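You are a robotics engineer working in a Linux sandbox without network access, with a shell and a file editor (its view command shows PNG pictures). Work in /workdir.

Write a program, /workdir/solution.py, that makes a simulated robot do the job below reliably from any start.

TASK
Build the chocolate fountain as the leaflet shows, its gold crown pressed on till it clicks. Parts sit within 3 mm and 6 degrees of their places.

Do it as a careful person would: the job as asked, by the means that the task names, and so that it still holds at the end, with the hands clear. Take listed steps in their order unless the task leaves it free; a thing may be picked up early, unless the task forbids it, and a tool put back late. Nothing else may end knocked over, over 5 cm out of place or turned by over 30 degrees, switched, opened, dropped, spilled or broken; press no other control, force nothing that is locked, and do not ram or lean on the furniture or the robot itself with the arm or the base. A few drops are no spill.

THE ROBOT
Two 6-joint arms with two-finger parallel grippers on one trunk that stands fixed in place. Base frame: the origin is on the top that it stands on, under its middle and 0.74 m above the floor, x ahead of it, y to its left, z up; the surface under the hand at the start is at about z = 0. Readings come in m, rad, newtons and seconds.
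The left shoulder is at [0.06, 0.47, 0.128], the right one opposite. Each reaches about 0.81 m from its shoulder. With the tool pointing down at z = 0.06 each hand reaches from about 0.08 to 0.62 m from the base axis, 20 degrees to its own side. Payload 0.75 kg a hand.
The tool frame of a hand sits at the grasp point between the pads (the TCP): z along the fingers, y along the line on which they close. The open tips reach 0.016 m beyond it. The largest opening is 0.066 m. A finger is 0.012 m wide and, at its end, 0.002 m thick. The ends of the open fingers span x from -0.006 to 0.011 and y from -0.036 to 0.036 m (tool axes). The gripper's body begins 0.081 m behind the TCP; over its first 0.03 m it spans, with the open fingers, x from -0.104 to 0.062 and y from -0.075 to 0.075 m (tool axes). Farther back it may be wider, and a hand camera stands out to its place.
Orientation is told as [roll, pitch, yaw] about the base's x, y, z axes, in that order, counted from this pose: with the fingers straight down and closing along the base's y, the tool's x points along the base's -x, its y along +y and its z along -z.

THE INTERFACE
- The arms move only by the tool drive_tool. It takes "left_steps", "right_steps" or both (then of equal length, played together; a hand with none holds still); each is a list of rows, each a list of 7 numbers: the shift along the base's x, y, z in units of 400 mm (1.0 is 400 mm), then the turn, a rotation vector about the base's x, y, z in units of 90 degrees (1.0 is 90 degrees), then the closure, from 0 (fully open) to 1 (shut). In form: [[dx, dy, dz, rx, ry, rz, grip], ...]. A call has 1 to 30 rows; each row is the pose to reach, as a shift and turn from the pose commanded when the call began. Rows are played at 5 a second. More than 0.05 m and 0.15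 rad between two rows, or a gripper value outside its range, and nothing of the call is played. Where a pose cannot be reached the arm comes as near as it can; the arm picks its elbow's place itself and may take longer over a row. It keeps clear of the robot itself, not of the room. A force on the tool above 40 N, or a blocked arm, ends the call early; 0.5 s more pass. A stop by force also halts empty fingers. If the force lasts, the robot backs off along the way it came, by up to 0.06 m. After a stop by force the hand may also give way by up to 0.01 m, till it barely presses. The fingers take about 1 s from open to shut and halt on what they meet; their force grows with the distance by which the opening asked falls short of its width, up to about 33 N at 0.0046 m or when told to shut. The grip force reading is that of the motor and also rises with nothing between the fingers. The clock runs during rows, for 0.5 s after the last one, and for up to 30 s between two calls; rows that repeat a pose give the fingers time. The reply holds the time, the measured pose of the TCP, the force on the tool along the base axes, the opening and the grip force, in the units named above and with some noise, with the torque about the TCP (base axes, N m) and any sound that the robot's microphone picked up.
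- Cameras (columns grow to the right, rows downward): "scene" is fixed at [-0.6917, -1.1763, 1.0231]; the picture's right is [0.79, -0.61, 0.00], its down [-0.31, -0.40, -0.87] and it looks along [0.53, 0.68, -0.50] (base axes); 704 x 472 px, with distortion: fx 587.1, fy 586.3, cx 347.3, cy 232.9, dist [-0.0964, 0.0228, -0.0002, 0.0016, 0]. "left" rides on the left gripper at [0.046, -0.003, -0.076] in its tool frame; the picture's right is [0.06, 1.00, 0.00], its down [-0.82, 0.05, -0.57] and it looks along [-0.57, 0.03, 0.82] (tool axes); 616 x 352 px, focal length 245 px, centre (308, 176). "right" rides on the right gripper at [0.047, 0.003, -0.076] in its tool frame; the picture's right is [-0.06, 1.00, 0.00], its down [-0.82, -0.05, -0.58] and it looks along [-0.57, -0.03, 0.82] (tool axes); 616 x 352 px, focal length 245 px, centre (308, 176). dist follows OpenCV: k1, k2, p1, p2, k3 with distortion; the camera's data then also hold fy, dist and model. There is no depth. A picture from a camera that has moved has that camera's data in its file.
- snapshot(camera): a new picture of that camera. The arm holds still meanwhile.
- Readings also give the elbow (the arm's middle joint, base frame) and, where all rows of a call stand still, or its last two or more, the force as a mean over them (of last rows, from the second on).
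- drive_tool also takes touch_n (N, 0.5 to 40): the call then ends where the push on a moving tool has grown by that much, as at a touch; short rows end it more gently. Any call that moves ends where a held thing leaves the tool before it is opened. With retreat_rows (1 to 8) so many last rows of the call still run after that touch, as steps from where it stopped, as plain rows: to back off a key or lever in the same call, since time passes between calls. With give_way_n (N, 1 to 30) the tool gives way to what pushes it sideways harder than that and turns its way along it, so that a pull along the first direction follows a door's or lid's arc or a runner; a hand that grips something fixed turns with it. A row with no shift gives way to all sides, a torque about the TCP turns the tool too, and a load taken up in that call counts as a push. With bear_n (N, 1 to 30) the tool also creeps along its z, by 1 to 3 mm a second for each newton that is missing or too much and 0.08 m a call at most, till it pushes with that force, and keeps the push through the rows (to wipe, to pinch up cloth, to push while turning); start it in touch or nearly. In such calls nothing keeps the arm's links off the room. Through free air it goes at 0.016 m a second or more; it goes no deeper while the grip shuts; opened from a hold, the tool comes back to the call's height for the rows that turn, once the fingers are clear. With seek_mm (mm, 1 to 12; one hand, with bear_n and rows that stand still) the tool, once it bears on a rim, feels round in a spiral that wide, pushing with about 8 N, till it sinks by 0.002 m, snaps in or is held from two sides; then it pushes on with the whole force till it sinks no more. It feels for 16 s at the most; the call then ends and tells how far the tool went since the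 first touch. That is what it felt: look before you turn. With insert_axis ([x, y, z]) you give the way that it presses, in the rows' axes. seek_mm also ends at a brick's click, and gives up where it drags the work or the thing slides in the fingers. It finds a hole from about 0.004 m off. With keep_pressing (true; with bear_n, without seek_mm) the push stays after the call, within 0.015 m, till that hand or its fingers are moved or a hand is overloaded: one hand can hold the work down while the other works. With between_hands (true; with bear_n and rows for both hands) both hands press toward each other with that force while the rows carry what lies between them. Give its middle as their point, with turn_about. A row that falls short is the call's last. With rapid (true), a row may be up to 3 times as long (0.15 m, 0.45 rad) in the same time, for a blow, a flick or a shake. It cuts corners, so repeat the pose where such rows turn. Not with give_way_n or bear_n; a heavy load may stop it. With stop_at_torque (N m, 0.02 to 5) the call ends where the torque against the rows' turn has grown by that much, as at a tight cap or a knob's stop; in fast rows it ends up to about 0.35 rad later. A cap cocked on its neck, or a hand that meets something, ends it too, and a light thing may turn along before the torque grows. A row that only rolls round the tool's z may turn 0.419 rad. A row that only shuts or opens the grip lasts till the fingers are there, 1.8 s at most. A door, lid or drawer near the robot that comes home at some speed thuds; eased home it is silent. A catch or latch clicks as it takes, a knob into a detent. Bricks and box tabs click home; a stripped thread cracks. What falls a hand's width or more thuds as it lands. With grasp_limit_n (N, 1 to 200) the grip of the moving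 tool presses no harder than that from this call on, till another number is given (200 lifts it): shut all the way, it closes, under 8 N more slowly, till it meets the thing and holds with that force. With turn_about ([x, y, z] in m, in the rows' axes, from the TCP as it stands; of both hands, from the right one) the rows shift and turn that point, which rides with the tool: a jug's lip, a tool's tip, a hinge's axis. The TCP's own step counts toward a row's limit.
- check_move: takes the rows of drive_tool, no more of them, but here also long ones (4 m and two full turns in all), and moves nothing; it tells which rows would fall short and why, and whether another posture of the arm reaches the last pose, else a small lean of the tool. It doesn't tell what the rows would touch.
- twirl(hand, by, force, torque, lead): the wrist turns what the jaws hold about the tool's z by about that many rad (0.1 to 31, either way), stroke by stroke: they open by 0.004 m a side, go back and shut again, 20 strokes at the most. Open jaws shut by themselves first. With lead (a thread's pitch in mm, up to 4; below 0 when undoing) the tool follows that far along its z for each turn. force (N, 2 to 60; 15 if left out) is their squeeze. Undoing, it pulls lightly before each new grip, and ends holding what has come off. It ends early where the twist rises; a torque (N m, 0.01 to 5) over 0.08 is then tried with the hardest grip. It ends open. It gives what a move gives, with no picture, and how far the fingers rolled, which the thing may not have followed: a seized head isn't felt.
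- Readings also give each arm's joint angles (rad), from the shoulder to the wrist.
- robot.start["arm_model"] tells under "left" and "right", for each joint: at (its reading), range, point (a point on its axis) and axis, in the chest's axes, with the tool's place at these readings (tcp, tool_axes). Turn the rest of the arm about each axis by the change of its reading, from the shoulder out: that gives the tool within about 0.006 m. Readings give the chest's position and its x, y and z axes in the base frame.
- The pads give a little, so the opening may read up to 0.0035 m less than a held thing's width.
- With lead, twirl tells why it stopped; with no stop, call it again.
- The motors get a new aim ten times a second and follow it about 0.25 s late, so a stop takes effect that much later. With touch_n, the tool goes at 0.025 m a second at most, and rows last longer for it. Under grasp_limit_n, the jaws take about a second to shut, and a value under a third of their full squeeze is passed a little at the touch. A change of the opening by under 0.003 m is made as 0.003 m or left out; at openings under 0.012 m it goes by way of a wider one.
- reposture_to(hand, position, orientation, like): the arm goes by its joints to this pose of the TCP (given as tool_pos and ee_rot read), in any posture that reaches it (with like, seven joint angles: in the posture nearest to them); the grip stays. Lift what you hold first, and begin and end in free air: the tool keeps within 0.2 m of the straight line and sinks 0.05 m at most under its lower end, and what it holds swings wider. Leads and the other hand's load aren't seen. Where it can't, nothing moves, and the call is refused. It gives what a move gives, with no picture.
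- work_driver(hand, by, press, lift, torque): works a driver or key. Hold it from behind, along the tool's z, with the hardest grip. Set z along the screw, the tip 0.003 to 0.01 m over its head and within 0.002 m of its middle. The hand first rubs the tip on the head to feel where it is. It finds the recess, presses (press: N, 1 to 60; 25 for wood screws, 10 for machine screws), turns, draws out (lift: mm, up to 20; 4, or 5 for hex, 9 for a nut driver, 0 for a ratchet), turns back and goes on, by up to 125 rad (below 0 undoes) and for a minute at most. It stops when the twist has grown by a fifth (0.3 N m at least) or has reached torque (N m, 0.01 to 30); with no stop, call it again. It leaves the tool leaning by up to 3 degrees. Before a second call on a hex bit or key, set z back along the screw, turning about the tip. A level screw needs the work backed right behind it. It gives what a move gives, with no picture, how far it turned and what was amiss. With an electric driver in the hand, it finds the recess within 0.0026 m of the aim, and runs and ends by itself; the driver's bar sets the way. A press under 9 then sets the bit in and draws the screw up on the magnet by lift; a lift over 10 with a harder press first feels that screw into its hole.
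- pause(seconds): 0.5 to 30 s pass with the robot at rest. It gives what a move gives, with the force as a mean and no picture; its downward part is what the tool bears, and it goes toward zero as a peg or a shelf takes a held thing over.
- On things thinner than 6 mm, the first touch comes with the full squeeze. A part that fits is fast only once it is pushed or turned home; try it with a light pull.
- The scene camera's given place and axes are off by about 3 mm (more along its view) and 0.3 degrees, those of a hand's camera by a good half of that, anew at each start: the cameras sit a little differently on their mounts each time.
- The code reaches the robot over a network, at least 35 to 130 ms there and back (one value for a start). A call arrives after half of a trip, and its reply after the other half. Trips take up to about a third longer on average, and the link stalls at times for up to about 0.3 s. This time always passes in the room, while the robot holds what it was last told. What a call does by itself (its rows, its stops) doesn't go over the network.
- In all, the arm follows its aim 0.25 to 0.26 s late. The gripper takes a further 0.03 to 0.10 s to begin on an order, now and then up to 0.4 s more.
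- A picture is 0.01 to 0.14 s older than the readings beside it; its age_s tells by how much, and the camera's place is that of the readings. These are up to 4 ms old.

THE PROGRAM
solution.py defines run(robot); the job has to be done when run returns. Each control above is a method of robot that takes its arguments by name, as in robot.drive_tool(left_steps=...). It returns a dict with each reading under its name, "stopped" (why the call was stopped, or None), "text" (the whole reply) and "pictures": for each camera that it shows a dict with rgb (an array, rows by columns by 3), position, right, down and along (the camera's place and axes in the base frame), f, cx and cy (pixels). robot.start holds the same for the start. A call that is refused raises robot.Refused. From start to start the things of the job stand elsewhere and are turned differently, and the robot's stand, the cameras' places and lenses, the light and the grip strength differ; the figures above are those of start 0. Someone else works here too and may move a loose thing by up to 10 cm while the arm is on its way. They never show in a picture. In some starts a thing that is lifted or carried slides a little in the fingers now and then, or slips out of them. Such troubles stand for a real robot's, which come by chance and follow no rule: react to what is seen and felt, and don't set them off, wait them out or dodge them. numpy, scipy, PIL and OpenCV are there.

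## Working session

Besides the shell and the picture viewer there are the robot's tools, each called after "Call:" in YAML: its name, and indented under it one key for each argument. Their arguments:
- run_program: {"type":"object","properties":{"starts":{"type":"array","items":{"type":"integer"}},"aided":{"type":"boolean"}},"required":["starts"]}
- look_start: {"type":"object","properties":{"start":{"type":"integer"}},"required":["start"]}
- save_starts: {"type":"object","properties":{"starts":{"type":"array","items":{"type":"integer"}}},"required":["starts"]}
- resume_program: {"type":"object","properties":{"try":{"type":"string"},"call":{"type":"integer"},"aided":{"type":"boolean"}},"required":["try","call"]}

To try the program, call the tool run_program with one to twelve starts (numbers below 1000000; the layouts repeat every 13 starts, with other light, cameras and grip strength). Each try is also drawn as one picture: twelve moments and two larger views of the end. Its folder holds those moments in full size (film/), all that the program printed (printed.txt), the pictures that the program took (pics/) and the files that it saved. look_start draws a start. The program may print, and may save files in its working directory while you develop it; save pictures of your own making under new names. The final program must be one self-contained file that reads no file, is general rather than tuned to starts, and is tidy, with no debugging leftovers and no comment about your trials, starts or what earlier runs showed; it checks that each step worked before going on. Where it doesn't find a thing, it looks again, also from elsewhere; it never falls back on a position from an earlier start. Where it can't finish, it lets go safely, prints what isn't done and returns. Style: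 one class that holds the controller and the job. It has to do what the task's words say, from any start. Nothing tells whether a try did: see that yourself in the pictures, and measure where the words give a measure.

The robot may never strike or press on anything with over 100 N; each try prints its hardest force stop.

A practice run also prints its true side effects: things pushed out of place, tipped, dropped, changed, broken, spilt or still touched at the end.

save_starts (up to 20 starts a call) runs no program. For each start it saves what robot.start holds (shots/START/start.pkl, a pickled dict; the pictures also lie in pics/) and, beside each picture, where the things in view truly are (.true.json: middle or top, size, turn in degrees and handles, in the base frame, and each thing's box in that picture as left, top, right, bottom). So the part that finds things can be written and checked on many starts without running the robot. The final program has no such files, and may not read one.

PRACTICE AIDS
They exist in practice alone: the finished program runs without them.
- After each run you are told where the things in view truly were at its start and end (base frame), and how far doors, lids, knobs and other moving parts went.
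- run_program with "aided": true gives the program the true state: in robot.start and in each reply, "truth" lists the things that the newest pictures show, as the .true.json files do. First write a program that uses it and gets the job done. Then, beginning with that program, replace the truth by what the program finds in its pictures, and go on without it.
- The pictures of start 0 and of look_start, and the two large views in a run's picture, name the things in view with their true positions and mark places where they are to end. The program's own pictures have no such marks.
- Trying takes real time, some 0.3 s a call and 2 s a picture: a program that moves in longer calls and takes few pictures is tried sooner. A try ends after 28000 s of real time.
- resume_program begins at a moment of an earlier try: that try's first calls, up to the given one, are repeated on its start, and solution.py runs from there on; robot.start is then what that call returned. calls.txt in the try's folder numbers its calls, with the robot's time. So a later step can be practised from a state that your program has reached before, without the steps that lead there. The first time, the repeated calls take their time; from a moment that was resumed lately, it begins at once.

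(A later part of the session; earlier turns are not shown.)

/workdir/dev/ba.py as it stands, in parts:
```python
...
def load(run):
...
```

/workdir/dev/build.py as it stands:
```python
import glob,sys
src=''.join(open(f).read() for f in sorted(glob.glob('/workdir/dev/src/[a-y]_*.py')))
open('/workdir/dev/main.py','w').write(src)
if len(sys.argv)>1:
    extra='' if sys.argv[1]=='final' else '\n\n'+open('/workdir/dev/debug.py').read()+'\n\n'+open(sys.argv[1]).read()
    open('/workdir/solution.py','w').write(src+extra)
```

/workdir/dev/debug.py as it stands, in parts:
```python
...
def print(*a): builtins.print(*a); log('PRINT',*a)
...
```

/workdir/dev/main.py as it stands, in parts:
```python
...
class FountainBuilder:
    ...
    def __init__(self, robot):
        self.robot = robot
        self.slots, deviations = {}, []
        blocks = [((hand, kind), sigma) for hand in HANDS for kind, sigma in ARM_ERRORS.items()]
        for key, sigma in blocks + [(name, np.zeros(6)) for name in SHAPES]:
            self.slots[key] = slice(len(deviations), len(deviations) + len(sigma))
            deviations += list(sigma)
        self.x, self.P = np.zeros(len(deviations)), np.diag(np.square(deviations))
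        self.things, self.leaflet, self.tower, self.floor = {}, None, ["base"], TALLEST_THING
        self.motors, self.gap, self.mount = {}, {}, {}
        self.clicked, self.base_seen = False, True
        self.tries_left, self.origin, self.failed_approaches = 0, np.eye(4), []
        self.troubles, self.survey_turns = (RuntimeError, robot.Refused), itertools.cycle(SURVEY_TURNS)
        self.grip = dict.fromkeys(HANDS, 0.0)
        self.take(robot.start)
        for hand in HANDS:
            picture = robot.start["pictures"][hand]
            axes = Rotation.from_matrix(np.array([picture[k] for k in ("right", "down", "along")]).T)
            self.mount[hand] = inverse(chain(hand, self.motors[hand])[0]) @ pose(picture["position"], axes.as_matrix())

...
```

View /workdir/tmp/s.png

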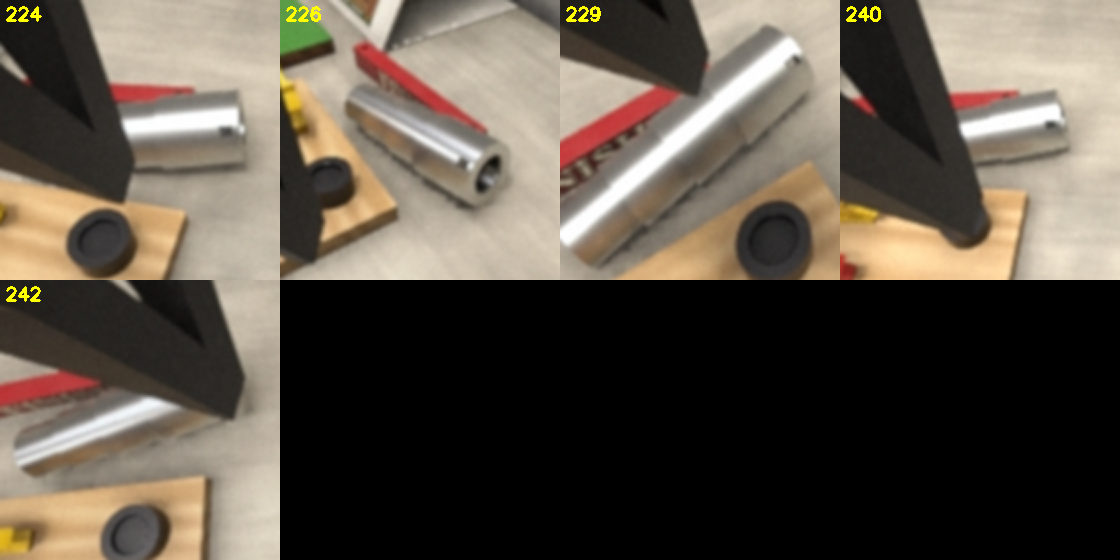

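```bash
cd /workdir && for s in 220 222 229; do ls runs/048_start$s/pics/*.png | xargs -n1 basename | tr '\n' ' ' | cut -c1-4000 | fold -w 200 | sed -n '4,16p'; echo; grep -c snapshot runs/048_start$s/calls.txt; done | cut -c1-200 | head -30
```

```text
png 131_left.png 132_right.png 134_left.png 135_right.png 137_left.png 138_right.png 141_left.png 142_right.png 144_left.png 145_right.png 147_left.png 148_right.png 150_left.png 151_right.png 156_lef
t.png 157_right.png 165_left.png 167_left.png 169_left.png 171_left.png 174_left.png 179_left.png 185_left.png 192_left.png 195_left.png 196_right.png 199_left.png 200_right.png 204_left.png 205_right
.png 208_left.png 209_right.png 212_left.png 213_right.png 216_left.png 217_right.png 219_left.png 220_right.png 225_left.png 226_right.png 235_left.png 237_left.png 239_left.png 241_left.png 243_left
.png 248_left.png 252_left.png 256_left.png 259_left.png 260_right.png 264_left.png 265_right.png 270_right.png 271_left.png 273_left.png 276_left.png 277_right.png 280_left.png 281_right.png 284_left
.png 285_right.png 288_left.png 289_right.png 294_left.png 295_right.png 297_left.png 298_right.png 300_left.png 301_right.png 303_left.png 304_right.png 307_left.png 308_right.png 312_left.png 313_ri
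ght.png 316_left.png 317_right.png 320_left.png 321_right.png 325_left.png 326_right.png 329_left.png 330_right.png 333_left.png 334_right.png 336_left.png 337_right.png 339_left.png 340_right.png 344
_left.png 345_right.png 356_right.png 358_right.png 360_right.png 362_right.png 364_right.png 369_right.png 373_right.png 378_right.png 383_right.png 384_left.png 387_right.png 388_left.png 392_right.
png 393_left.png 396_right.png 397_left.png 400_right.png 401_left.png 404_right.png 405_left.png 409_right.png 410_left.png 413_right.png 414_left.png 416_right.png 417_left.png 420_right.png 421_lef
t.png 423_right.png 424_left.png 428_left.png 429_right.png 436_right.png 438_right.png 440_right.png 443_right.png 445_right.png 450_right.png 453_right.png 457_right.png 461_right.png 462_left.png 4
65_right.png 466_left.png 469_right.png 470_left.png 475_right.png 476_left.png 480_right.png 481_left.png 484_right.png 485_left.png 491_right.png 492_left.png 494_right.png 495_left.png 497_right.pn
g 498_left.png 500_right.png 501_left.png 503_right.png 504_left.png 508_left.png 509_right.png 518_right.png 521_right.png 523_right.png 525_right.png 527_right.png 532_right.png 535_right.png 539_ri
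ght.png 542_right.png 543_left.png 547_right.png 548_left.png 551_right.png 552_left.png 556_right.png 557_left.png 566_right.png 567_left.png 572_right.png 573_left.png 575_right.png 576_left.png 578
_right.png 579_left.png 581_right.png 582_left.png 585_right.png 586_left.png 588_right.png 589_left.png 591_right.png 592_left.png 596_left.png 597_right.png 604_right.png 606_right.png 608_right.png

302
png 130_left.png 131_right.png 134_left.png 135_right.png 137_left.png 138_right.png 141_left.png 142_right.png 144_left.png 145_right.png 150_left.png 151_right.png 159_left.png 161_left.png 163_left
.png 165_left.png 167_left.png 173_left.png 178_left.png 182_left.png 185_left.png 186_right.png 189_left.png 190_right.png 192_left.png 193_right.png 197_left.png 198_right.png 201_left.png 202_right
.png 205_left.png 206_right.png 208_left.png 209_right.png 211_left.png 212_right.png 216_left.png 217_right.png 225_left.png 227_left.png 229_left.png 231_left.png 233_left.png 238_left.png 242_left.
png 246_left.png 250_left.png 251_right.png 254_left.png 255_right.png 263_left.png 264_right.png 266_left.png 267_right.png 271_left.png 272_right.png 274_left.png 275_right.png 277_left.png 278_righ
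t.png 281_left.png 282_right.png 299_right.png 300_left.png 303_left.png 305_left.png 306_right.png 309_left.png 310_right.png 314_left.png 315_right.png 318_left.png 319_right.png 322_left.png 323_ri
ght.png 326_left.png 327_right.png 330_left.png 331_right.png 333_left.png 334_right.png 337_left.png 339_right.png 342_left.png 343_right.png 346_left.png 347_right.png 350_left.png 351_right.png 355
_left.png 356_right.png 359_left.png 360_right.png 362_left.png 363_right.png 365_left.png 366_right.png 368_left.png 369_right.png 373_left.png 374_right.png 384_right.png 386_right.png 388_right.png
 390_right.png 392_right.png 397_right.png 400_right.png 407_right.png 413_right.png 414_left.png 417_right.png 418_left.png 422_right.png 423_left.png 426_right.png 427_left.png 430_right.png 431_lef
t.png 434_right.png 435_left.png 439_right.png 440_left.png 442_right.png 443_left.png 445_right.png 446_left.png 448_right.png 449_left.png 454_left.png 455_right.png 462_right.png 464_right.png 466_
right.png 468_right.png 470_right.png 475_right.png 477_right.png 484_right.png 487_right.png 488_left.png 492_right.png 493_left.png 497_right.png 498_left.png 502_right.png 503_left.png 506_right.pn
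g 507_left.png 511_right.png 512_left.png 515_right.png 516_left.png 518_right.png 519_left.png 521_right.png 522_left.png 524_right.png 525_left.png 529_left.png 530_right.png 540_right.png 542_right
.png 544_right.png 546_right.png 548_right.png 553_right.png 561_right.png 563_right.png 566_right.png 573_right.png 575_right.png 577_right.png 579_right.png 581_right.png 586_right.png 589_right.png
 593_right.png 596_right.png 597_left.png 600_right.png 601_left.png 605_right.png 606_left.png 610_right.png 611_left.png 620_right.png 621_left.png 623_right.png 624_left.png 626_right.png 627_left.

305
```

```bash
cd /workdir && cat > tmp/pic.py <<'E'
import cv2,glob,numpy as np,os
def pics(run):
    calls=[l.split() for l in open(run+'/calls.txt')]
    snaps=[int(c[0]) for c in calls if c[3]=='snapshot']
    files=sorted((f for f in glob.glob(run+'/pics/*.png') if not os.path.basename(f).startswith('000')),key=lambda f:int(os.path.basename(f).split('_')[0]))
    assert len(snaps)==len(files),(len(snaps),len(files))
    return dict(zip(snaps,files))
def sheet(spec,scale=1.0):
    rows=[]
    for s,ns in spec:
        p=pics(s); r=[]
        for n in ns:
            im=cv2.imread(p[n]); cv2.putText(im,f'{s[-3:]} call {n} {os.path.basename(p[n])}',(5,18),0,0.6,(0,255,255),2); r.append(im)
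        rows.append(np.hstack(r))
    im=np.vstack(rows); cv2.imwrite('tmp/s.png',cv2.resize(im,None,fx=scale,fy=scale,interpolation=cv2.INTER_AREA))
E
python3 - <<'E'
import sys; sys.path.insert(0,'tmp')
from pic import *
R='runs/048_start'
sheet([(R+'220',(232,236,247)),(R+'222',(245,249,248)),(R+'229',(503,507,519))],0.9)
E
```

```text
(no output)
```

View /workdir/tmp/s.png

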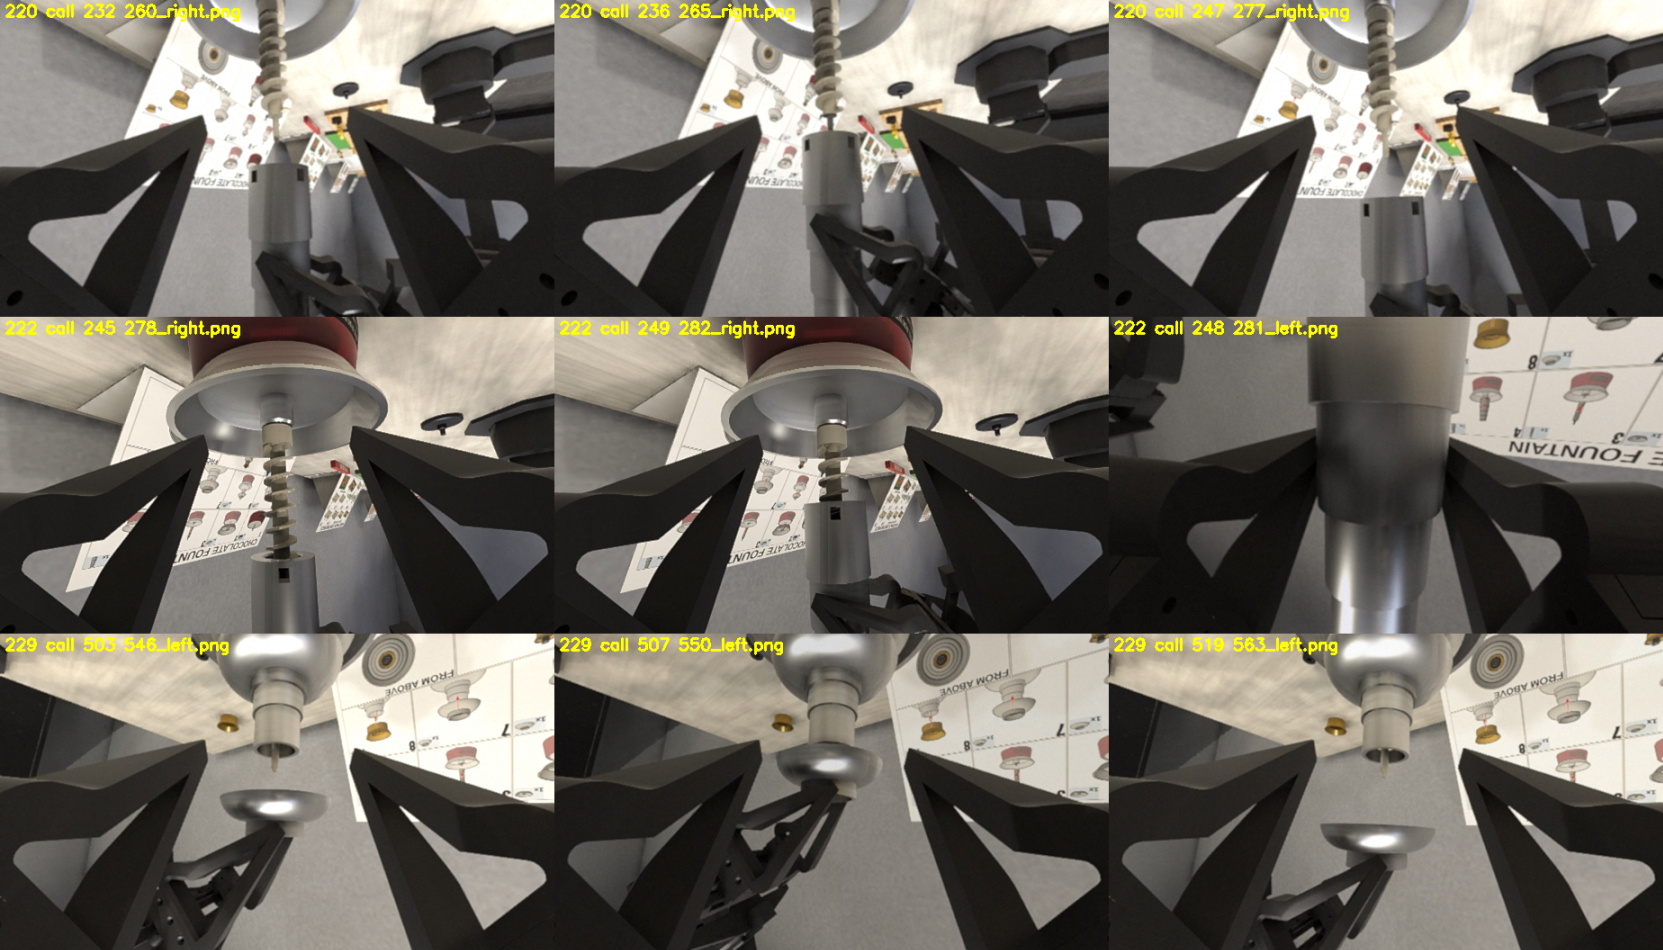

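```bash
cd /workdir && diff <(sed -n '1,/^def run/p' runs/045_start160/solution.py) solution.py; cat dev/debug.py; cat tmp/rf.py tmp/rr.py; grep -l "base is not where" runs/*/printed.txt
```

```text
601c601
< CLUTTER_HEIGHT, TALLEST_THING = 0.09, 0.18
---
> CLUTTER_HEIGHT, TALLEST_THING, ROLLING_WAY = 0.08, 0.18, 0.25
662a663
> 
704c705
<         self.tries_left, self.origin = 0, np.eye(4)
---
>         self.tries_left, self.origin, self.failed_approaches = 0, np.eye(4), []
977c978
<         x, y, z, radius = np.moveaxis(whole, -1, 0)
---
>         x, y, z, radius = np.moveaxis(back if near and not load else whole, -1, 0)
991c992
<             spaces.append((local @ LEAFLET_HULL[:, :3].T + LEAFLET_HULL[:, 3]).max(-1) - radius - 0.01)
---
>             spaces.append((local @ LEAFLET_HULL[:, :3].T + LEAFLET_HULL[:, 3]).max(-1) - whole[..., 3] - 0.01)
1160d1160
< 
1298a1299,1300
>         last = self.where(name)[1, 3]
>         everywhere = TABLE[0], (TABLE[1][0], max(TABLE[1][1], last + ROLLING_WAY))
1305c1307
<             if self.spot(views, name, least, tilts):
---
>             if self.spot(views, name, least, tilts, everywhere):
1410a1413,1414
>                 for place in self.failed_approaches:
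>                     merit -= 0.02 * (np.linalg.norm(way[:, 1, :3, 3] - place, axis=1) < 0.025)
1448a1453
>         self.failed_approaches.append(backed(plan.grasp, APPROACH[1])[:3, 3])
1456c1461
<         self.tries_left = TRIES_PER_HOLD
---
>         self.tries_left, self.failed_approaches = TRIES_PER_HOLD, []
1564c1569,1572
<         """Looks with both cameras at the tower and the part that is being put on."""
---
>         """Looks with both cameras at the tower and the part that is being put on.
> 
>         A tall part looks much alike along its length, so a slide may show only from the side.
>         """
1572c1580
<         if not self.measure(view, name):
---
>         if not self.measure(view, name) and SHAPES[name].height > TALLEST_THING / 2:
1772a1781
>     FountainBuilder(robot).build()
import pickle, time, os, sys, traceback
np.set_printoptions(precision=1, suppress=True, linewidth=200)
NAMES={'base':'fountain base','basin':'fountain basin','auger':'auger','holder':'auger holder','column':'fountain column','large tier':'large fountain tier','medium tier':'medium fountain tier','small tier':'small fountain tier','crown':'fountain crown','guide':'auger guide','leaflet':'fountain leaflet'}
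LOG=open('log.txt','w')
import builtins
def log(*a): builtins.print(*a,file=LOG,flush=True)
def print(*a): builtins.print(*a); log('PRINT',*a)
class Spy:
    busy=None
    def __init__(s,robot,n=0):
        s._r=robot; s.n=n; s.start=robot.start; s.Refused=robot.Refused; s.T={}; s.pic=None; s.note(robot.start)
    def note(s,r):
        for t in r.get('truth') or []:
            o=s.T.get(t['name'])
            if o and t['name'] in NAMES.values() and NAMES.get(s.busy)!=t['name'] and (np.linalg.norm(np.subtract(o['centre'],t['centre']))>0.004 or abs(o['tilt']-t['tilt'])>3): log('   MOVED',s.n,t['name'],o['centre'],t['centre'],t['tilt'])
            s.T[t['name']]=t
    def __getattr__(s,k):
        f=getattr(s._r,k)
        def g(**kw):
            try: r=f(**kw)
            except s.Refused as e: log('   ! REFUSED',k,e,kw if k!='drive_tool' else ''); raise
            s.n+=1; s.note(r)
            if k=='snapshot': s.pic=r['pictures'][kw['camera']]
            else:
                extra=[l for l in r['text'].split('\n') if l and not l.startswith(('left_','right_','chest','time_s')) and 'joints allow' not in l]
                if extra or r.get('stopped'): log('   !',s.n,k,r.get('stopped'),extra)
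            return r
        return g
class Debug(FountainBuilder):
    verbose=True; views=None
    def look(s,hand):
        v=super().look(hand); v.n=s.robot.n; v.pic=s.robot.pic
        if s.views is None: s.views=[]
        s.views.append(dict(n=v.n,hand=hand,motors=v.motors,gap=v.gap,pic={k:x for k,x in v.pic.items() if k!='rgb'},state=s.state(),truth=dict(s.robot.T)))
        os.makedirs('v',exist_ok=True); np.save(f'v/{v.n}.npy',v.pic['rgb'])
        return v
    def guess(s,views,name,parent,poses,sigma):
        s.verbose=False
        try: r=super().guess(views,name,parent,poses,sigma)
        finally: s.verbose=True
        T=s.where(name); log(f'    guess {name} on {parent} {len(views)} views {len(poses)} poses -> {r} {T[:3,3]*1e3} yaw {yaw_of(T[:3,0])/DEG:.0f}'); return r
    def fit(s,view,name):
        f=super().fit(view,name)
        if s.verbose: log(f'    fit {view.n} {view.hand} {name}+0', 'none' if not hasattr(f,'twist') else f'n0 sc {f.score:.2f} sur {f.surprise:.1f} {f.twist[:3]*1e3} {f.twist[3:]/DEG}')
        return f
    def plan(s,name):
        p=super().plan(name); log(f'PLAN {name} {p.hand} tilt {np.arccos(-p.grasp[2,2])/DEG:.0f} yaw {yaw_of(-p.grasp[:3,0])/DEG:.0f} w {p.width*1e3:.0f} direct {p.direct} q {p.q[2]/DEG}'); return p
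    def drive(s,hand,twists,**o):
        s.last=(hand,s.where(hand),twists[-1],o); return super().drive(hand,twists,**o)
    last=None
    def take(s,reply):
        r=super().take(reply)
        if s.last:
            hand,a,t,o=s.last; s.last=None
            b=s.where(hand); tw=twist_between(a,b,a[:3,3]); name=s.held(hand)
            log(f'  drive {s.robot.n} {hand} cmd {t[:3]*1e3} {t[3:]/DEG} got {tw[:3]*1e3} {tw[3:]/DEG} gap {s.gap[hand]*1e3:.1f} F {np.array(s.reply[hand+"_ft_force"])} {"SEEK" if o else ""}',s.mis(name) if name else '')
        return r
    onto=None
    def misfit(s,name,*a):
        s.onto=a; return super().misfit(name,*a)
    def mis(s,name):
        m=FountainBuilder.misfit(s,name,*(s.onto or PARTS[name].gates[0]))
        return '' if np.linalg.norm(m.aside)>0.03 else f'| h {m.height*1e3:.1f} aside {m.aside[0]*1e3:.2f} {m.aside[1]*1e3:.2f} turn {m.turn[:2]/DEG}'+(f' yaw {yaw_of(s.where(name)[:3,0])/DEG:.1f}' if name=='auger' else '')
    def observe(s,hand,name,*a,**k):
        r=super().observe(hand,name,*a,**k); log('  OBS',s.robot.n,s.mis(name)); return r
    def state(s): return pickle.dumps({k:v for k,v in s.__dict__.items() if k not in('robot','views','reply','troubles','survey_turns','last')})
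    def put(s,name,parent,*a):
        if parent in HANDS: s.robot.busy=name
        return super().put(name,parent,*a)
    def recover(s,name):
        log('RECOVER',s.robot.n,name); s.robot.busy=name if s.things[name].parent in HANDS else None; return super().recover(name)
    def add(s,name):
        super().add(name); s.robot.busy=None; s.mark('added '+name)
    def explore(s):
        super().explore(); s.mark('explored')
    def hold_out(s,name):
        super().hold_out(name); s.mark('held out '+name)
    def pick(s,name):
        super().pick(name); s.mark('picked '+name)
    def mark(s,tag):
        log(f'MARK {tag} call {s.robot.n} t={s.reply["time_s"]}'); open(f'state_{s.robot.n}.pkl','wb').write(s.state())
    @classmethod
    def resume(c,robot,path):
        s=c.__new__(c); s.robot=Spy(robot,int(path.split('_')[-1][:-4])); s.__dict__.update(pickle.load(open(path,'rb'))); s.reply=robot.start; s.troubles=(RuntimeError,robot.Refused); s.survey_turns=itertools.cycle(SURVEY_TURNS); [s.__dict__.setdefault(k,v) for k,v in dict(clicked=False,base_seen=True,tries_left=3,failed_approaches=[]).items()]; s.origin=s.origin if np.shape(getattr(s,'origin',0))==(4,4) else np.eye(4); return s
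    def dump(s): pickle.dump(s.views,open('views.pkl','wb'))
    def compare(s):
        for n in s.things:
            t=s.robot.T.get(NAMES[n]); T=s.where(n)
            if t: c=T[:3,3]+T[:3,2]*t['size'][2]/2; log('  ',n,T[:3,3]*1e3,'err',(c-t['centre'])*1e3,'tilt %.1f/%s'%(tilt_of(T)/DEG,t['tilt']),'yaw %.0f/%s'%(np.arctan2(T[1,0],T[0,0])/DEG,t['yaw']))
        t=s.robot.T.get('fountain leaflet')
        if s.leaflet is not None and t: log('   leaflet',s.leaflet[:2,3]*1e3,np.arctan2(s.leaflet[1,0],s.leaflet[0,0])/DEG,t['centre'],t['yaw'])
def run(robot):
    b=Debug(Spy(robot)); t=time.process_time()
    try: b.build()
    except Exception: traceback.print_exc(); log(traceback.format_exc())
    sys.stdout=LOG; b.compare(); print('cpu',time.process_time()-t); b.dump()
def run(robot):
    s=Debug.resume(robot,'/workdir/runs/037_start214/state_195.pkl')
    try: s.add('column')
    except Exception: log(traceback.format_exc()[-300:])
    s.dump()
runs/048_start220/printed.txt
runs/048_start222/printed.txt
runs/048_start229/printed.txt
```

```bash
cd /workdir && python3 - <<'E'
import sys,json; sys.path.insert(0,'tmp')
from pic import *
R='runs/048_start'
np.set_printoptions(precision=2,suppress=True)
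for s,(a,b) in (('220',(232,236)),('222',(245,249)),('229',(503,507))):
    p=pics(R+s)
    ja,jb=(json.load(open(p[n][:-4]+'.json')) for n in (a,b))
    print(s,{k:(np.subtract(jb[k],ja[k])*1e3) for k in ('position','along','right')}, ja.get('age_s'), jb.get('age_s'))
    A,B=(cv2.imread(p[n],0).astype(np.float32) for n in (a,b))
    print('  shift',cv2.phaseCorrelate(A[:110,150:450],B[:110,150:450]), A.mean(),B.mean(), cv2.Laplacian(A[:110],cv2.CV_32F).std(), cv2.Laplacian(B[:110],cv2.CV_32F).std())
print(ja)
E
```

```text
220 {'position': array([0.1, 0.5, 0.2]), 'along': array([0. , 0.4, 1.5]), 'right': array([ 0.1, -0.2,  0. ])} 0.022 0.033
  shift ((0.019603393518053736, -0.8774833145075078), 0.9977039743529426) 111.796745 104.76838 10.981665 10.366851
222 {'position': array([ 0.1, -0.1, -0.5]), 'along': array([ 0.1, -0.3, -1.3]), 'right': array([0.1, 0.3, 0.3])} 0.036 0.029
  shift ((0.2725101010155697, 1.290819952401975), 1.035959846496582) 105.32905 97.79486 13.724285 13.387718
229 {'position': array([ 0. , -0.2,  0. ]), 'along': array([-0.2, -0.4,  0.8]), 'right': array([ 0.3, -0.2, -0.3])} 0.022 0.023
  shift ((0.33529751627730775, -0.3553632836118865), 1.051266107665168) 122.012985 96.700874 15.388389 12.858494
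{'position': [0.1954, 0.1597, 0.2946], 'right': [0.6336, 0.7734, 0.0213], 'down': [0.1329, -0.1358, 0.9818], 'along': [0.7622, -0.6192, -0.1888], 'f': 245.1, 'cx': 308.0, 'cy': 176.0, 'age_s': 0.022}
```

```bash
cd /workdir && python3 dev/build.py tmp/rf.py
```

```text
(no output)
```

Call:
run_program:
  starts: [220,222,229,224]
  aided: true

```text
start 220: the program ran to its end; ended at 764 s after 848 calls; force stops 0; side effects: none; picture: runs/049_start220/film.png
truly, at the start (base frame, m): fountain basin middle [0.206, 0.284, 0.018], turned 14.0 degrees; auger middle [0.301, 0.483, 0.093], turned -95.0 degrees; fountain column middle [0.398, 0.372, 0.078], turned -65.0 degrees; large fountain tier middle [0.255, -0.143, 0.017], turned -77.0 degrees; medium fountain tier middle [0.549, -0.395, 0.016], turned 27.0 degrees; small fountain tier middle [0.43, -0.149, 0.014], turned 75.0 degrees; auger guide middle [0.168, -0.381, 0.017], turned -130.0 degrees; fountain crown middle [0.318, -0.291, 0.013], turned 130.0 degrees; fountain base middle [0.325, 0.05, 0.058], turned -90.0 degrees; fountain leaflet middle [0.555, 0.272, 0.133], turned -90.0 degrees; auger holder middle [0.301, 0.483, 0.017], turned -95.0 degrees
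truly, at the end (base frame, m): fountain basin middle [0.326, 0.05, 0.088], turned -17.0 degrees; fountain column middle [0.326, 0.05, 0.152], turned -114.0 degrees; large fountain tier middle [0.326, 0.05, 0.129], turned -140.0 degrees; medium fountain tier middle [0.326, 0.05, 0.166], turned 163.0 degrees; small fountain tier middle [0.326, 0.05, 0.199], turned 23.0 degrees; auger guide middle [0.326, 0.05, 0.243], turned -13.0 degrees; fountain crown middle [0.326, 0.05, 0.232], turned -104.0 degrees; auger holder middle [0.297, 0.481, 0.017], turned -95.0 degrees; fountain leaflet middle [0.555, 0.272, 0.133], turned -90.0 degrees; rose bush middle [0.28, 0.66, 0.033], turned -90.0 degrees; podium middle [0.355, 0.66, 0.023], turned -90.0 degrees; parts holder middle [0.288, 0.72, 0.009], turned -90.0 degrees
Trouble with the guide: the guide cannot be put on as it is held
The fountain is built and its crown has clicked.

start 222: the program ran to its end; ended at 971 s after 762 calls; force stops 0; side effects: none; picture: runs/049_start222/film.png
truly, at the start (base frame, m): fountain basin middle [0.217, 0.223, 0.018], turned -105.0 degrees; auger middle [0.219, 0.389, 0.093], turned -93.0 degrees; fountain column middle [0.409, 0.449, 0.078], turned 158.0 degrees; large fountain tier middle [0.234, -0.208, 0.017], turned 36.0 degrees; medium fountain tier middle [0.312, -0.419, 0.016], turned 34.0 degrees; small fountain tier middle [0.451, -0.156, 0.014], turned -176.0 degrees; auger guide middle [0.475, -0.484, 0.017], turned -7.0 degrees; fountain crown middle [0.485, -0.307, 0.013], turned -177.0 degrees; fountain base middle [0.375, 0.0, 0.058], turned -90.0 degrees; fountain leaflet middle [0.624, 0.157, 0.133], turned -92.0 degrees;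 auger holder middle [0.219, 0.389, 0.017], turned -93.0 degrees
truly, at the end (base frame, m): fountain basin middle [0.375, 0.0, 0.088], turned -144.0 degrees; fountain column middle [0.375, 0.0, 0.152], turned 58.0 degrees; large fountain tier middle [0.375, 0.0, 0.129], turned -38.0 degrees; medium fountain tier middle [0.375, 0.0, 0.166], turned -12.0 degrees; small fountain tier middle [0.375, 0.0, 0.199], turned 131.0 degrees; auger guide middle [0.375, -0.001, 0.243], turned 141.0 degrees; fountain crown middle [0.375, 0.0, 0.232], turned -60.0 degrees; auger holder middle [0.215, 0.388, 0.017], turned -92.0 degrees; rose bush middle [0.265, 0.61, 0.033], turned -90.0 degrees; rose bush middle [0.33, 0.61, 0.033], turned -90.0 degrees; podium middle [0.405, 0.61, 0.023], turned -90.0 degrees; parts holder middle [0.338, 0.67, 0.009], turned -90.0 degrees; purple racehorse middle [0.31, 0.715, 0.038], turned -90.0 degrees; red racehorse middle [0.36, 0.715, 0.038], turned -90.0 degrees
Trouble with the auger: the auger does not go onto the base
The fountain is built and its crown has clicked.

start 229: the program ran to its end; ended at 764 s after 732 calls; force stops 0; side effects: none; picture: runs/049_start229/film.png
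truly, at the start (base frame, m): fountain basin middle [0.242, 0.292, 0.018], turned -74.0 degrees; auger middle [0.341, 0.49, 0.093], turned -101.0 degrees; fountain column middle [0.412, 0.324, 0.078], turned 123.0 degrees; large fountain tier middle [0.192, -0.179, 0.017], turned 177.0 degrees; medium fountain tier middle [0.293, -0.391, 0.016], turned -43.0 degrees; small fountain tier middle [0.507, -0.102, 0.014], turned -141.0 degrees; auger guide middle [0.347, -0.12, 0.017], turned -127.0 degrees; fountain crown middle [0.533, -0.28, 0.013], turned 76.0 degrees; fountain base middle [0.325, 0.05, 0.058], turned -90.0 degrees; fountain leaflet middle [0.577, 0.23, 0.133], turned -92.0 degrees; auger holder middle [0.341, 0.49, 0.017], turned -101.0 degrees
truly, at the end (base frame, m): fountain basin middle [0.326, 0.05, 0.088], turned -47.0 degrees; fountain column middle [0.326, 0.05, 0.152], turned 44.0 degrees; large fountain tier middle [0.326, 0.05, 0.129], turned -163.0 degrees; medium fountain tier middle [0.326, 0.05, 0.166], turned -96.0 degrees; small fountain tier middle [0.326, 0.05, 0.199], turned -162.0 degrees; auger guide middle [0.326, 0.049, 0.243], turned 163.0 degrees; fountain crown middle [0.326, 0.05, 0.232], turned 52.0 degrees; auger holder middle [0.339, 0.489, 0.017], turned -102.0 degrees; rose bush middle [0.28, 0.66, 0.033], turned -90.0 degrees; rose bush middle [0.215, 0.66, 0.033], turned -90.0 degrees; podium middle [0.355, 0.66, 0.023], turned -90.0 degrees; fountain leaflet middle [0.577, 0.23, 0.133], turned -92.0 degrees
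The fountain is built and its crown has clicked.

start 224: the program ran to its end; ended at 844 s after 732 calls; force stops 0; side effects: none; picture: runs/049_start224/film.png
truly, at the start (base frame, m): fountain basin middle [0.292, 0.222, 0.018], turned 93.0 degrees; auger middle [0.123, 0.263, 0.093], turned -81.0 degrees; fountain column middle [0.375, 0.506, 0.078], turned -112.0 degrees; large fountain tier middle [0.229, -0.192, 0.017], turned -88.0 degrees; medium fountain tier middle [0.22, -0.38, 0.016], turned 48.0 degrees; small fountain tier middle [0.387, -0.178, 0.014], turned 56.0 degrees; auger guide middle [0.517, -0.28, 0.017], turned -113.0 degrees; fountain crown middle [0.481, -0.403, 0.013], turned 120.0 degrees; fountain base middle [0.275, 0.0, 0.058], turned -90.0 degrees; fountain leaflet middle [0.533, 0.239, 0.133], turned -88.0 degrees; auger holder middle [0.123, 0.263, 0.017], turned -81.0 degrees
truly, at the end (base frame, m): fountain basin middle [0.275, -0.001, 0.088], turned 113.0 degrees; fountain column middle [0.276, 0.0, 0.152], turned 117.0 degrees; large fountain tier middle [0.276, 0.0, 0.129], turned -163.0 degrees; medium fountain tier middle [0.276, 0.0, 0.166], turned 176.0 degrees; small fountain tier middle [0.276, 0.0, 0.199], turned 43.0 degrees; auger guide middle [0.276, -0.001, 0.243], turned -100.0 degrees; fountain crown middle [0.276, 0.0, 0.232], turned 148.0 degrees; rose bush middle [0.23, 0.61, 0.033], turned -90.0 degrees; podium middle [0.305, 0.61, 0.023], turned -90.0 degrees; rose bush middle [0.165, 0.61, 0.033], turned -90.0 degrees; auger holder middle [0.123, 0.266, 0.017], turned -81.0 degrees; fountain leaflet middle [0.533, 0.239, 0.133], turned -88.0 degrees; parts holder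 middle [0.238, 0.67, 0.009], turned -90.0 degrees; red racehorse middle [0.26, 0.715, 0.038], turned -90.0 degrees; yellow racehorse middle [0.31, 0.715, 0.038], turned -90.0 degrees; purple racehorse middle [0.21, 0.715, 0.038], turned -90.0 degrees
Trouble with the medium tier: the medium tier is not where it was
The fountain is built and its crown has clicked.
```

```bash
cd /workdir && python3 - <<'E'
import re,glob
import numpy as np
# base fits: score, surprise
for d in sorted(glob.glob('runs/049_*'))+sorted(glob.glob('runs/045_*')):
    L=open(d+'/log.txt').read().split('\n')
    out=[]
    started=False
    for l in L:
        if 'MARK explored' in l: started=True
        m=re.match(r'\s+fit (\d+) (\w+) base\+0 n0 sc (\S+) sur (\S+) (.*)',l)
        if m and started: out.append((int(m[1]),float(m[3]),float(m[4]),m[5]))
    sc=np.array([o[1] for o in out]); su=np.array([o[2] for o in out])
    print(d,len(out),'min score %.2f'%sc.min(),'max sur %.0f'%su.max(),[ (o[0],o[1],o[2]) for o in out if o[1]<0.45 or o[2]>30])
E
```

```text
runs/049_start220 105 min score 0.42 max sur 27 [(123, 0.44, 2.0), (126, 0.42, 0.9)]
runs/049_start222 113 min score 0.44 max sur 29 [(733, 0.44, 10.9)]
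runs/049_start224 101 min score 0.40 max sur 109 [(101, 0.63, 48.5), (330, 0.57, 62.0), (511, 0.58, 49.2), (515, 0.4, 108.6)]
runs/049_start229 108 min score 0.47 max sur 39 [(266, 0.52, 32.6), (340, 0.63, 38.6)]
runs/045_start140 97 min score 0.49 max sur 27 []
runs/045_start156 99 min score 0.48 max sur 34 [(169, 0.56, 34.5)]
runs/045_start157 103 min score 0.38 max sur 32 [(648, 0.44, 1.9), (658, 0.44, 1.3), (670, 0.38, 31.6), (673, 0.39, 19.0)]
runs/045_start158 100 min score 0.54 max sur 19 []
runs/045_start159 20 min score 0.62 max sur 8 []
runs/045_start160 96 min score 0.57 max sur 60 [(336, 0.67, 35.0), (341, 0.57, 59.6)]
runs/045_start161 100 min score 0.40 max sur 47 [(163, 0.59, 47.3), (228, 0.43, 18.4), (552, 0.45, 43.4), (635, 0.4, 11.7)]
runs/045_start162 100 min score 0.49 max sur 29 []
runs/045_start163 103 min score 0.46 max sur 34 [(432, 0.66, 31.9), (436, 0.68, 33.8)]
runs/045_start214 98 min score 0.49 max sur 63 [(502, 0.49, 63.4)]
```

```bash
cd /workdir && grep -n -E "^\s+(fit|drive) (50[0-9]|51[0-9]|52[0-3]) " runs/049_start224/log.txt | cut -c1-190; echo; grep -E "^\s+(fit|drive) (33[0-9]|34[0-9]) " runs/045_start160/log.txt | cut -c1-190
```

```text
1454:    fit 500 right small tier+0 n0 sc 0.54 sur 2.0 [-0.   0.  -0.1] [-1.  0. -0.]
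1455:    fit 500 right small tier+0 n0 sc 0.54 sur 0.1 [-0.   0.1 -0.2] [-1.2 -0.1  0.1]
1456:    fit 500 right small tier+0 n0 sc 0.54 sur 2.0 [-0.   0.  -0.1] [-1.  0. -0.]
1457:    fit 500 right small tier+0 n0 sc 0.54 sur 0.1 [-0.   0.1 -0.2] [-1.2 -0.1  0.1]
1458:    fit 500 right small tier+0 n0 sc 0.52 sur 2.9 [ 0.3  8.  -2. ] [-1.2  0.   0.1]
1459:    fit 500 right small tier+0 n0 sc 0.48 sur 10.9 [ 0.7 15.8 -3.8] [-1.2 -0.   0.1]
1460:    fit 500 right small tier+0 n0 sc 0.17 sur 6.2 [-0.3  8.  -2.2] [ 6.  -0.3 -0.6]
1461:    fit 500 right small tier+0 n0 sc 0.12 sur 4.1 [ 0.8  4.5 -3.8] [ 3.  -0.1  0.6]
1462:    fit 500 right small tier+0 n0 sc 0.12 sur 7.9 [ 1.2  9.5 -0.9] [ 3.2 -0.2 -0.6]
1463:    fit 500 right small tier+0 n0 sc 0.20 sur 8.9 [ -0.8  -0.7 -14.3] [13.3 -1.2 -1. ]
1464:    fit 500 right small tier+0 n0 sc 0.50 sur 4.6 [-0.   3.5 -5.2] [12.8 -0.6 -0.5]
1465:    fit 500 right small tier+0 n0 sc 0.50 sur 6.4 [0.2 3.2 2.8] [-15.2   1.    0.5]
1466:    fit 500 right small tier+0 n0 sc 0.11 sur 24.9 [-0.7  3.8 14.7] [-13.4  -0.4  -1.1]
1468:    fit 505 right small tier+0 n0 sc 0.52 sur 0.5 [ 0.  -0.2  0.1] [-0.1 -0.  -0.2]
1469:    fit 505 right small tier+0 n0 sc 0.52 sur 0.1 [ 0.  -0.2  0.1] [-0.1 -0.  -0.2]
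1470:    fit 505 right small tier+0 n0 sc 0.52 sur 0.5 [ 0.  -0.2  0.1] [-0.1 -0.  -0.2]
1471:    fit 505 right small tier+0 n0 sc 0.52 sur 0.1 [ 0.  -0.2  0.1] [-0.1 -0.  -0.2]
1472:    fit 505 right small tier+0 n0 sc 0.51 sur 2.6 [ 0.3  7.5 -1.9] [-0.1 -0.  -0.2]
1473:    fit 505 right small tier+0 n0 sc 0.47 sur 10.3 [ 0.7 15.2 -3.9] [-0.1 -0.  -0.2]
1474:    fit 505 right small tier+0 n0 sc 0.01 sur 28.2 [ 0.4 18.6 -5.7] [-15.2  -0.9  -0.5]
1475:    fit 505 right small tier+0 n0 sc 0.08 sur 11.6 [ 0.7  9.2 13.8] [-1.4 -0.1 -0.4]
1476:    fit 505 right small tier+0 n0 sc 0.09 sur 2.9 [ 0.4 -4.   0.5] [ 3.4 -0.2  0.3]
1477:    fit 505 right small tier+0 n0 sc 0.17 sur 9.3 [ -0.2  -1.5 -13. ] [14.7 -0.3 -0. ]
1478:    fit 505 right small tier+0 n0 sc 0.51 sur 5.5 [ 0.   3.1 -5.1] [13.9 -0.9 -0.8]
1479:    fit 505 right small tier+0 n0 sc 0.49 sur 5.6 [0.3 2.8 3. ] [-14.    0.6   0.3]
1480:    fit 505 right small tier+0 n0 sc 0.20 sur 6.9 [0.1 4.5 8.6] [-6.7 -1.   0.5]
1481:    fit 510 right small tier+0 n0 sc 0.54 sur 0.0 [-0.  -0.   0.1] [ 0.1  0.  -0.1]
1482:    fit 510 right small tier+0 n0 sc 0.54 sur 0.0 [-0.  -0.   0.1] [ 0.1 -0.  -0.1]
1483:    fit 510 right small tier+0 n0 sc 0.54 sur 0.0 [-0.  -0.   0.1] [ 0.1  0.  -0.1]
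1484:    fit 510 right small tier+0 n0 sc 0.54 sur 0.0 [-0.  -0.   0.1] [ 0.1 -0.  -0.1]
1485:    fit 510 right small tier+0 n0 sc 0.52 sur 2.6 [ 0.3  7.7 -1.9] [ 0.1  0.1 -0.1]
1486:    fit 510 right small tier+0 n0 sc 0.49 sur 10.5 [ 0.7 15.4 -3.9] [ 0.1  0.  -0.1]
1487:    fit 510 right small tier+0 n0 sc 0.15 sur 2.6 [0.4 7.5 2.2] [-0.5 -0.  -0.2]
1488:    fit 510 right small tier+0 n0 sc 0.11 sur 9.0 [ 0.7 13.8  5.2] [-2.6  0.1  0. ]
1489:    fit 510 right small tier+0 n0 sc 0.10 sur 4.2 [ 0.3 -1.2 -6.2] [ 7.4 -0.4 -0.3]
1490:    fit 510 right small tier+0 n0 sc 0.15 sur 11.2 [ -0.9  -2.  -15.2] [11.8  1.   0. ]
1491:    fit 510 right small tier+0 n0 sc 0.46 sur 5.1 [ 0.   3.5 -5.3] [13.5 -0.6 -0.6]
1492:    fit 510 right small tier+0 n0 sc 0.52 sur 5.3 [0.3 3.  3. ] [-13.9   0.6   0.4]
1493:    fit 510 right small tier+0 n0 sc 0.16 sur 6.0 [0.3 4.7 8.3] [-6.7 -1.   0.7]
1494:    fit 511 left base+0 n0 sc 0.58 sur 49.2 [ 3.3 -3.  -1.4] [0.5 0.3 0. ]
1495:    fit 511 left column+0 n0 sc 0.89 sur 3.1 [ 0.4 -0.2 -0.2] [0.2 0.2 0.1]
1496:    fit 511 left small tier+0 n0 sc 0.79 sur 1.6 [-0.5  0.9  0.9] [-0.2  0.   0.2]
1498:  drive 512 right cmd [ -0.9  -1.7 -17.4] [ 1.1 -0.4  0. ] got [ -2.3  -1.4 -17.6] [ 0.9 -0.3  0.5] gap 43.3 F [ 7.4 14.6  6.4]  | h 70.4 aside 1.33 -0.33 turn [ 0.3 -0. ]
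1499:  drive 513 right cmd [  1.2  -0.3 -12.1] [ 0. -0.  0.] got [  0.9   0.  -11.8] [0.2 0.  0.1] gap 43.3 F [ 6.  13.4  5.3]  | h 58.6 aside 0.48 -0.42 turn [ 0.1 -0.1]
1500:    fit 514 right small tier+0 n0 sc 0.57 sur 0.0 [-0. -0.  0.] [ 0.1 -0.  -0.1]
1501:    fit 514 right small tier+0 n0 sc 0.57 sur 0.0 [-0. -0.  0.] [ 0.1  0.  -0.1]
1502:    fit 515 left base+0 n0 sc 0.40 sur 108.6 [-2.7  2.5  1. ] [-0.3 -0.1 -0.1]
1503:    fit 515 left column+0 n0 sc 0.82 sur 19.0 [-0.7  0.9  0. ] [ 0.4 -0.8  0.5]
1504:    fit 515 left small tier+0 n0 sc 0.80 sur 4.0 [-1.   0.5  0.4] [-0.2 -0.1  0.2]
1506:  drive 516 right cmd [ 0.6  0.2 -8.6] [ 0. -0.  0.] got [ 0.5 -0.1 -7.7] [ 0.   0.  -0.1] gap 43.3 F [ 5.3 12.9  4.3]  | h 51.1 aside 0.18 0.22 turn [ 0.2 -0. ]
1507:  drive 517 right cmd [ 0.2  0.2 -6.3] [ 0. -0.  0.] got [-0.  -0.3 -5.7] [ 0.1 -0.1  0. ] gap 43.3 F [ 5.8 11.3  4.3]  | h 45.4 aside 0.14 0.48 turn [0.1 0.1]
1508:    fit 518 right small tier+0 n0 sc 0.55 sur 0.2 [ 0.  -0.   0.2] [0.1 0.  0. ]
1509:    fit 518 right small tier+0 n0 sc 0.55 sur 0.0 [ 0.  -0.   0.2] [0.1 0.  0. ]
1510:    fit 518 right small tier+0 n0 sc 0.55 sur 0.2 [ 0.  -0.   0.2] [0.1 0.  0. ]
1511:    fit 518 right small tier+0 n0 sc 0.55 sur 0.0 [ 0.  -0.   0.2] [0.1 0.  0. ]
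1512:    fit 518 right small tier+0 n0 sc 0.54 sur 2.6 [ 0.3  7.7 -1.6] [ 0.1  0.3 -0. ]
1513:    fit 518 right small tier+0 n0 sc 0.52 sur 10.5 [ 0.7 15.5 -3.4] [ 0.1  0.4 -0. ]
1514:    fit 518 right small tier+0 n0 sc 0.06 sur 23.3 [ 0.8 17.5 -3. ] [-17.8   0.6   0.5]
1515:    fit 518 right small tier+0 n0 sc 0.09 sur 15.2 [-0.3 12.   4.2] [ 5.5 -0.1 -1.5]
1516:    fit 518 right small tier+0 n0 sc 0.11 sur 5.4 [ 0.5  4.7 -2.4] [-9.8  0.   0.2]
1517:    fit 518 right small tier+0 n0 sc 0.17 sur 13.0 [  0.7  -1.2 -13.5] [12.4 -2.5  0.1]
1518:    fit 518 right small tier+0 n0 sc 0.54 sur 5.6 [-0.   3.3 -4.9] [14.1 -0.3 -0.6]
1519:    fit 518 right small tier+0 n0 sc 0.53 sur 5.3 [0.3 3.  3.3] [-13.9   0.5   0.5]
1520:    fit 518 right small tier+0 n0 sc 0.19 sur 9.8 [-0.1 -3.8  2.1] [-6.2  3.4 -1.3]
1521:    fit 519 left base+0 n0 sc 0.82 sur 3.4 [-0.3  0.7 -0.3] [-0.1  0.  -0. ]
1522:    fit 519 left column+0 n0 sc 0.97 sur 0.6 [-0.   0.4 -0.7] [-0.1 -0.   0.2]
1523:    fit 519 left small tier+0 n0 sc 0.82 sur 0.6 [-0.2 -0.1 -0.1] [ 0.1 -0.   0.3]
1525:  drive 520 right cmd [ 0.2  0.4 -4.6] [ 0.  0. -0.] got [ 0.3 -0.2 -2.9] [ 0.2 -0.   0. ] gap 43.3 F [ 5.4 10.5  4.5]  | h 42.3 aside -0.11 0.61 turn [-0.1  0.1]
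1526:  drive 521 right cmd [-0.1  0.6 -3.7] [-0.  0.  0.] got [ 0.2  0.2 -2.1] [ 0.2 -0.1 -0.1] gap 43.3 F [ 5.6 10.2  4.3]  | h 40.2 aside -0.37 0.38 turn [-0.3  0.3]
1527:  drive 522 right cmd [-0.3  0.3 -3. ] [-0.  0.  0.] got [-0.2 -0.3 -3.4] [-0.1  0.1  0. ] gap 43.3 F [ 4.7 10.3  4.2]  | h 36.8 aside -0.14 0.77 turn [-0.2  0.2]
1528:    fit 523 right small tier+0 n0 sc 0.54 sur 0.0 [-0.   0.   0.1] [-0. -0. -0.]
1529:    fit 523 right small tier+0 n0 sc 0.54 sur 0.0 [-0.   0.   0.1] [-0. -0. -0.]
1530:    fit 523 right small tier+0 n0 sc 0.54 sur 0.0 [-0.   0.   0.1] [-0. -0. -0.]
1531:    fit 523 right small tier+0 n0 sc 0.54 sur 0.0 [-0.   0.   0.1] [-0. -0. -0.]
1532:    fit 523 right small tier+0 n0 sc 0.52 sur 2.7 [ 0.3  7.8 -1.7] [-0.   0.2 -0.1]
1533:    fit 523 right small tier+0 n0 sc 0.50 sur 10.6 [ 0.6 15.6 -3.5] [-0.   0.3 -0.1]
1534:    fit 523 right small tier+0 n0 sc 0.05 sur 23.3 [ 0.9 18.6 -3. ] [-13.7   1.2   0.8]
1535:    fit 523 right small tier+0 n0 sc 0.11 sur 10.0 [ 0.4 12.   5.8] [ 3.9 -0.2 -1. ]
1536:    fit 523 right small tier+0 n0 sc 0.09 sur 3.0 [ 0.4 -0.4 -3. ] [ 6.6 -0.2 -0.5]
1537:    fit 523 right small tier+0 n0 sc 0.16 sur 9.5 [  0.2  -1.4 -12.5] [13.1 -0.7  0.3]
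1538:    fit 523 right small tier+0 n0 sc 0.52 sur 5.5 [-0.   3.5 -5. ] [14.  -0.2 -0.7]
1539:    fit 523 right small tier+0 n0 sc 0.51 sur 5.7 [0.3 2.9 3.2] [-14.    0.1   0.5]
1540:    fit 523 right small tier+0 n0 sc 0.20 sur 1.7 [-0.2 -4.1  4.3] [-0.8 -0.3  0. ]

    fit 330 right large tier+0 n0 sc 0.72 sur 0.5 [ 0.   0.  -0.3] [ 0.1  0.1 -0.1]
    fit 330 right large tier+0 n0 sc 0.73 sur 0.1 [ 0.   0.  -0.3] [ 0.1  0.1 -0.1]
    fit 335 right large tier+0 n0 sc 0.73 sur 0.1 [ 0.   0.  -0.1] [ 0.   0.1 -0. ]
    fit 335 right large tier+0 n0 sc 0.71 sur 0.0 [ 0.  -0.   0.3] [-0.1  0.1 -0. ]
    fit 336 left base+0 n0 sc 0.67 sur 35.0 [ 3.6 -2.7 -0.8] [ 0.7  0.4 -0. ]
    fit 336 left column+0 n0 sc 0.80 sur 1.3 [ 0.3 -0.2  0.4] [ 0.3  0.  -0.1]
    fit 336 left large tier+0 n0 sc 0.72 sur 1.2 [-0.3  0.2  0.6] [0.3 0.  0.2]
  drive 337 right cmd [  1.6   3.6 -25. ] [-0.  0.  0.] got [  1.5   3.5 -19.9] [ 0.4 -0.3 -0.2] gap 52.8 F [2.8 1.7 5.7]  | h 154.6 aside 0.20 0.32 turn [-0.4  0.8]
  drive 338 right cmd [  0.4   0.4 -25. ] [-0.4  0.8  0. ] got [ -1.   1. -24.] [-0.2  1.   0.1] gap 52.8 F [2.  1.8 4.6]  | h 130.5 aside 1.53 -0.58 turn [-0.2 -0.3]
  drive 339 right cmd [  1.4  -0.5 -25. ] [-0. -0.  0.] got [  0.6  -1.2 -25.4] [0.1 0.  0.1] gap 52.8 F [0.5 1.2 5.5]  | h 105.1 aside 0.91 0.54 turn [-0.3 -0.3]
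    fit 340 right large tier+0 n0 sc 0.77 sur 1.0 [-0.  -0.1  0.3] [ 0.   1.  -0.1]
    fit 340 right large tier+0 n0 sc 0.78 sur 0.1 [ 0.1 -0.   0.3] [ 0.   0.3 -0.1]
    fit 341 left base+0 n0 sc 0.57 sur 59.6 [-2.6  1.9  0.6] [-0.4 -0.1 -0.1]
    fit 341 left column+0 n0 sc 0.74 sur 12.4 [-0.9  0.5  0.1] [-0.  -0.3  0.1]
    fit 341 left large tier+0 n0 sc 0.79 sur 2.5 [-0.   0.   0.3] [-0.7 -0.1 -0. ]
  drive 342 right cmd [  0.7   0.2 -21. ] [-0. -0.  0.] got [ -0.2  -0.1 -21.1] [ 0.2  0.  -0.1] gap 52.8 F [1.  2.4 5.6]  | h 84.0 aside 1.07 0.23 turn [-0.5 -0.2]
  drive 343 right cmd [  1.    0.2 -14.7] [-0. -0.  0.] got [  2.2   1.  -13.2] [0.1 0.  0.1] gap 52.8 F [1.1 1.9 4.4]  | h 70.8 aside -1.13 -0.76 turn [-0.5 -0.2]
    fit 344 right large tier+0 n0 sc 0.74 sur 0.4 [-0.  -0.   0.1] [0.  0.6 0. ]
    fit 344 right large tier+0 n0 sc 0.74 sur 1.2 [-0.2 -0.   0.1] [0.  1.6 0. ]
    fit 345 left base+0 n0 sc 0.84 sur 1.3 [-0.3  0.4 -0.2] [-0.1 -0.   0. ]
    fit 345 left column+0 n0 sc 0.79 sur 0.3 [-0.1  0.1 -0.2] [ 0. -0. -0.]
    fit 345 left large tier+0 n0 sc 0.84 sur 3.0 [ 0.2 -0.8 -0.4] [ 0.2  0.  -0. ]
  drive 346 right cmd [ -0.7  -1.  -10.5] [-0. -0.  0.] got [ -0.9  -1.2 -11.3] [ 0.1 -0.  -0. ] gap 52.8 F [1.3 2.4 5.3]  | h 58.8 aside 0.01 0.10 turn [-0.6 -0.2]
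  drive 347 right cmd [ 0.   0.1 -7.1] [-0. -0.  0.] got [-0.6 -0.7 -7.1] [ 0.   0.  -0.1] gap 52.8 F [1.4 1.1 4.8]  | h 51.7 aside 0.65 0.78 turn [-0.6 -0.3]
    fit 348 right large tier+0 n0 sc 0.71 sur 0.2 [ 0.   0.1 -0.1] [ 0.   0.1 -0. ]
    fit 348 right large tier+0 n0 sc 0.72 sur 0.0 [ 0.   0.1 -0.1] [ 0.   0.1 -0. ]
    fit 349 left base+0 n0 sc 0.79 sur 0.9 [-0.2  0.3 -0.2] [-0. -0.  0.]
    fit 349 left column+0 n0 sc 0.70 sur 0.2 [-0.1  0.1 -0. ] [ 0. -0.  0.]
    fit 349 left large tier+0 n0 sc 0.76 sur 2.6 [-0.1  0.8 -0.2] [0.1 0.1 0.2]
```

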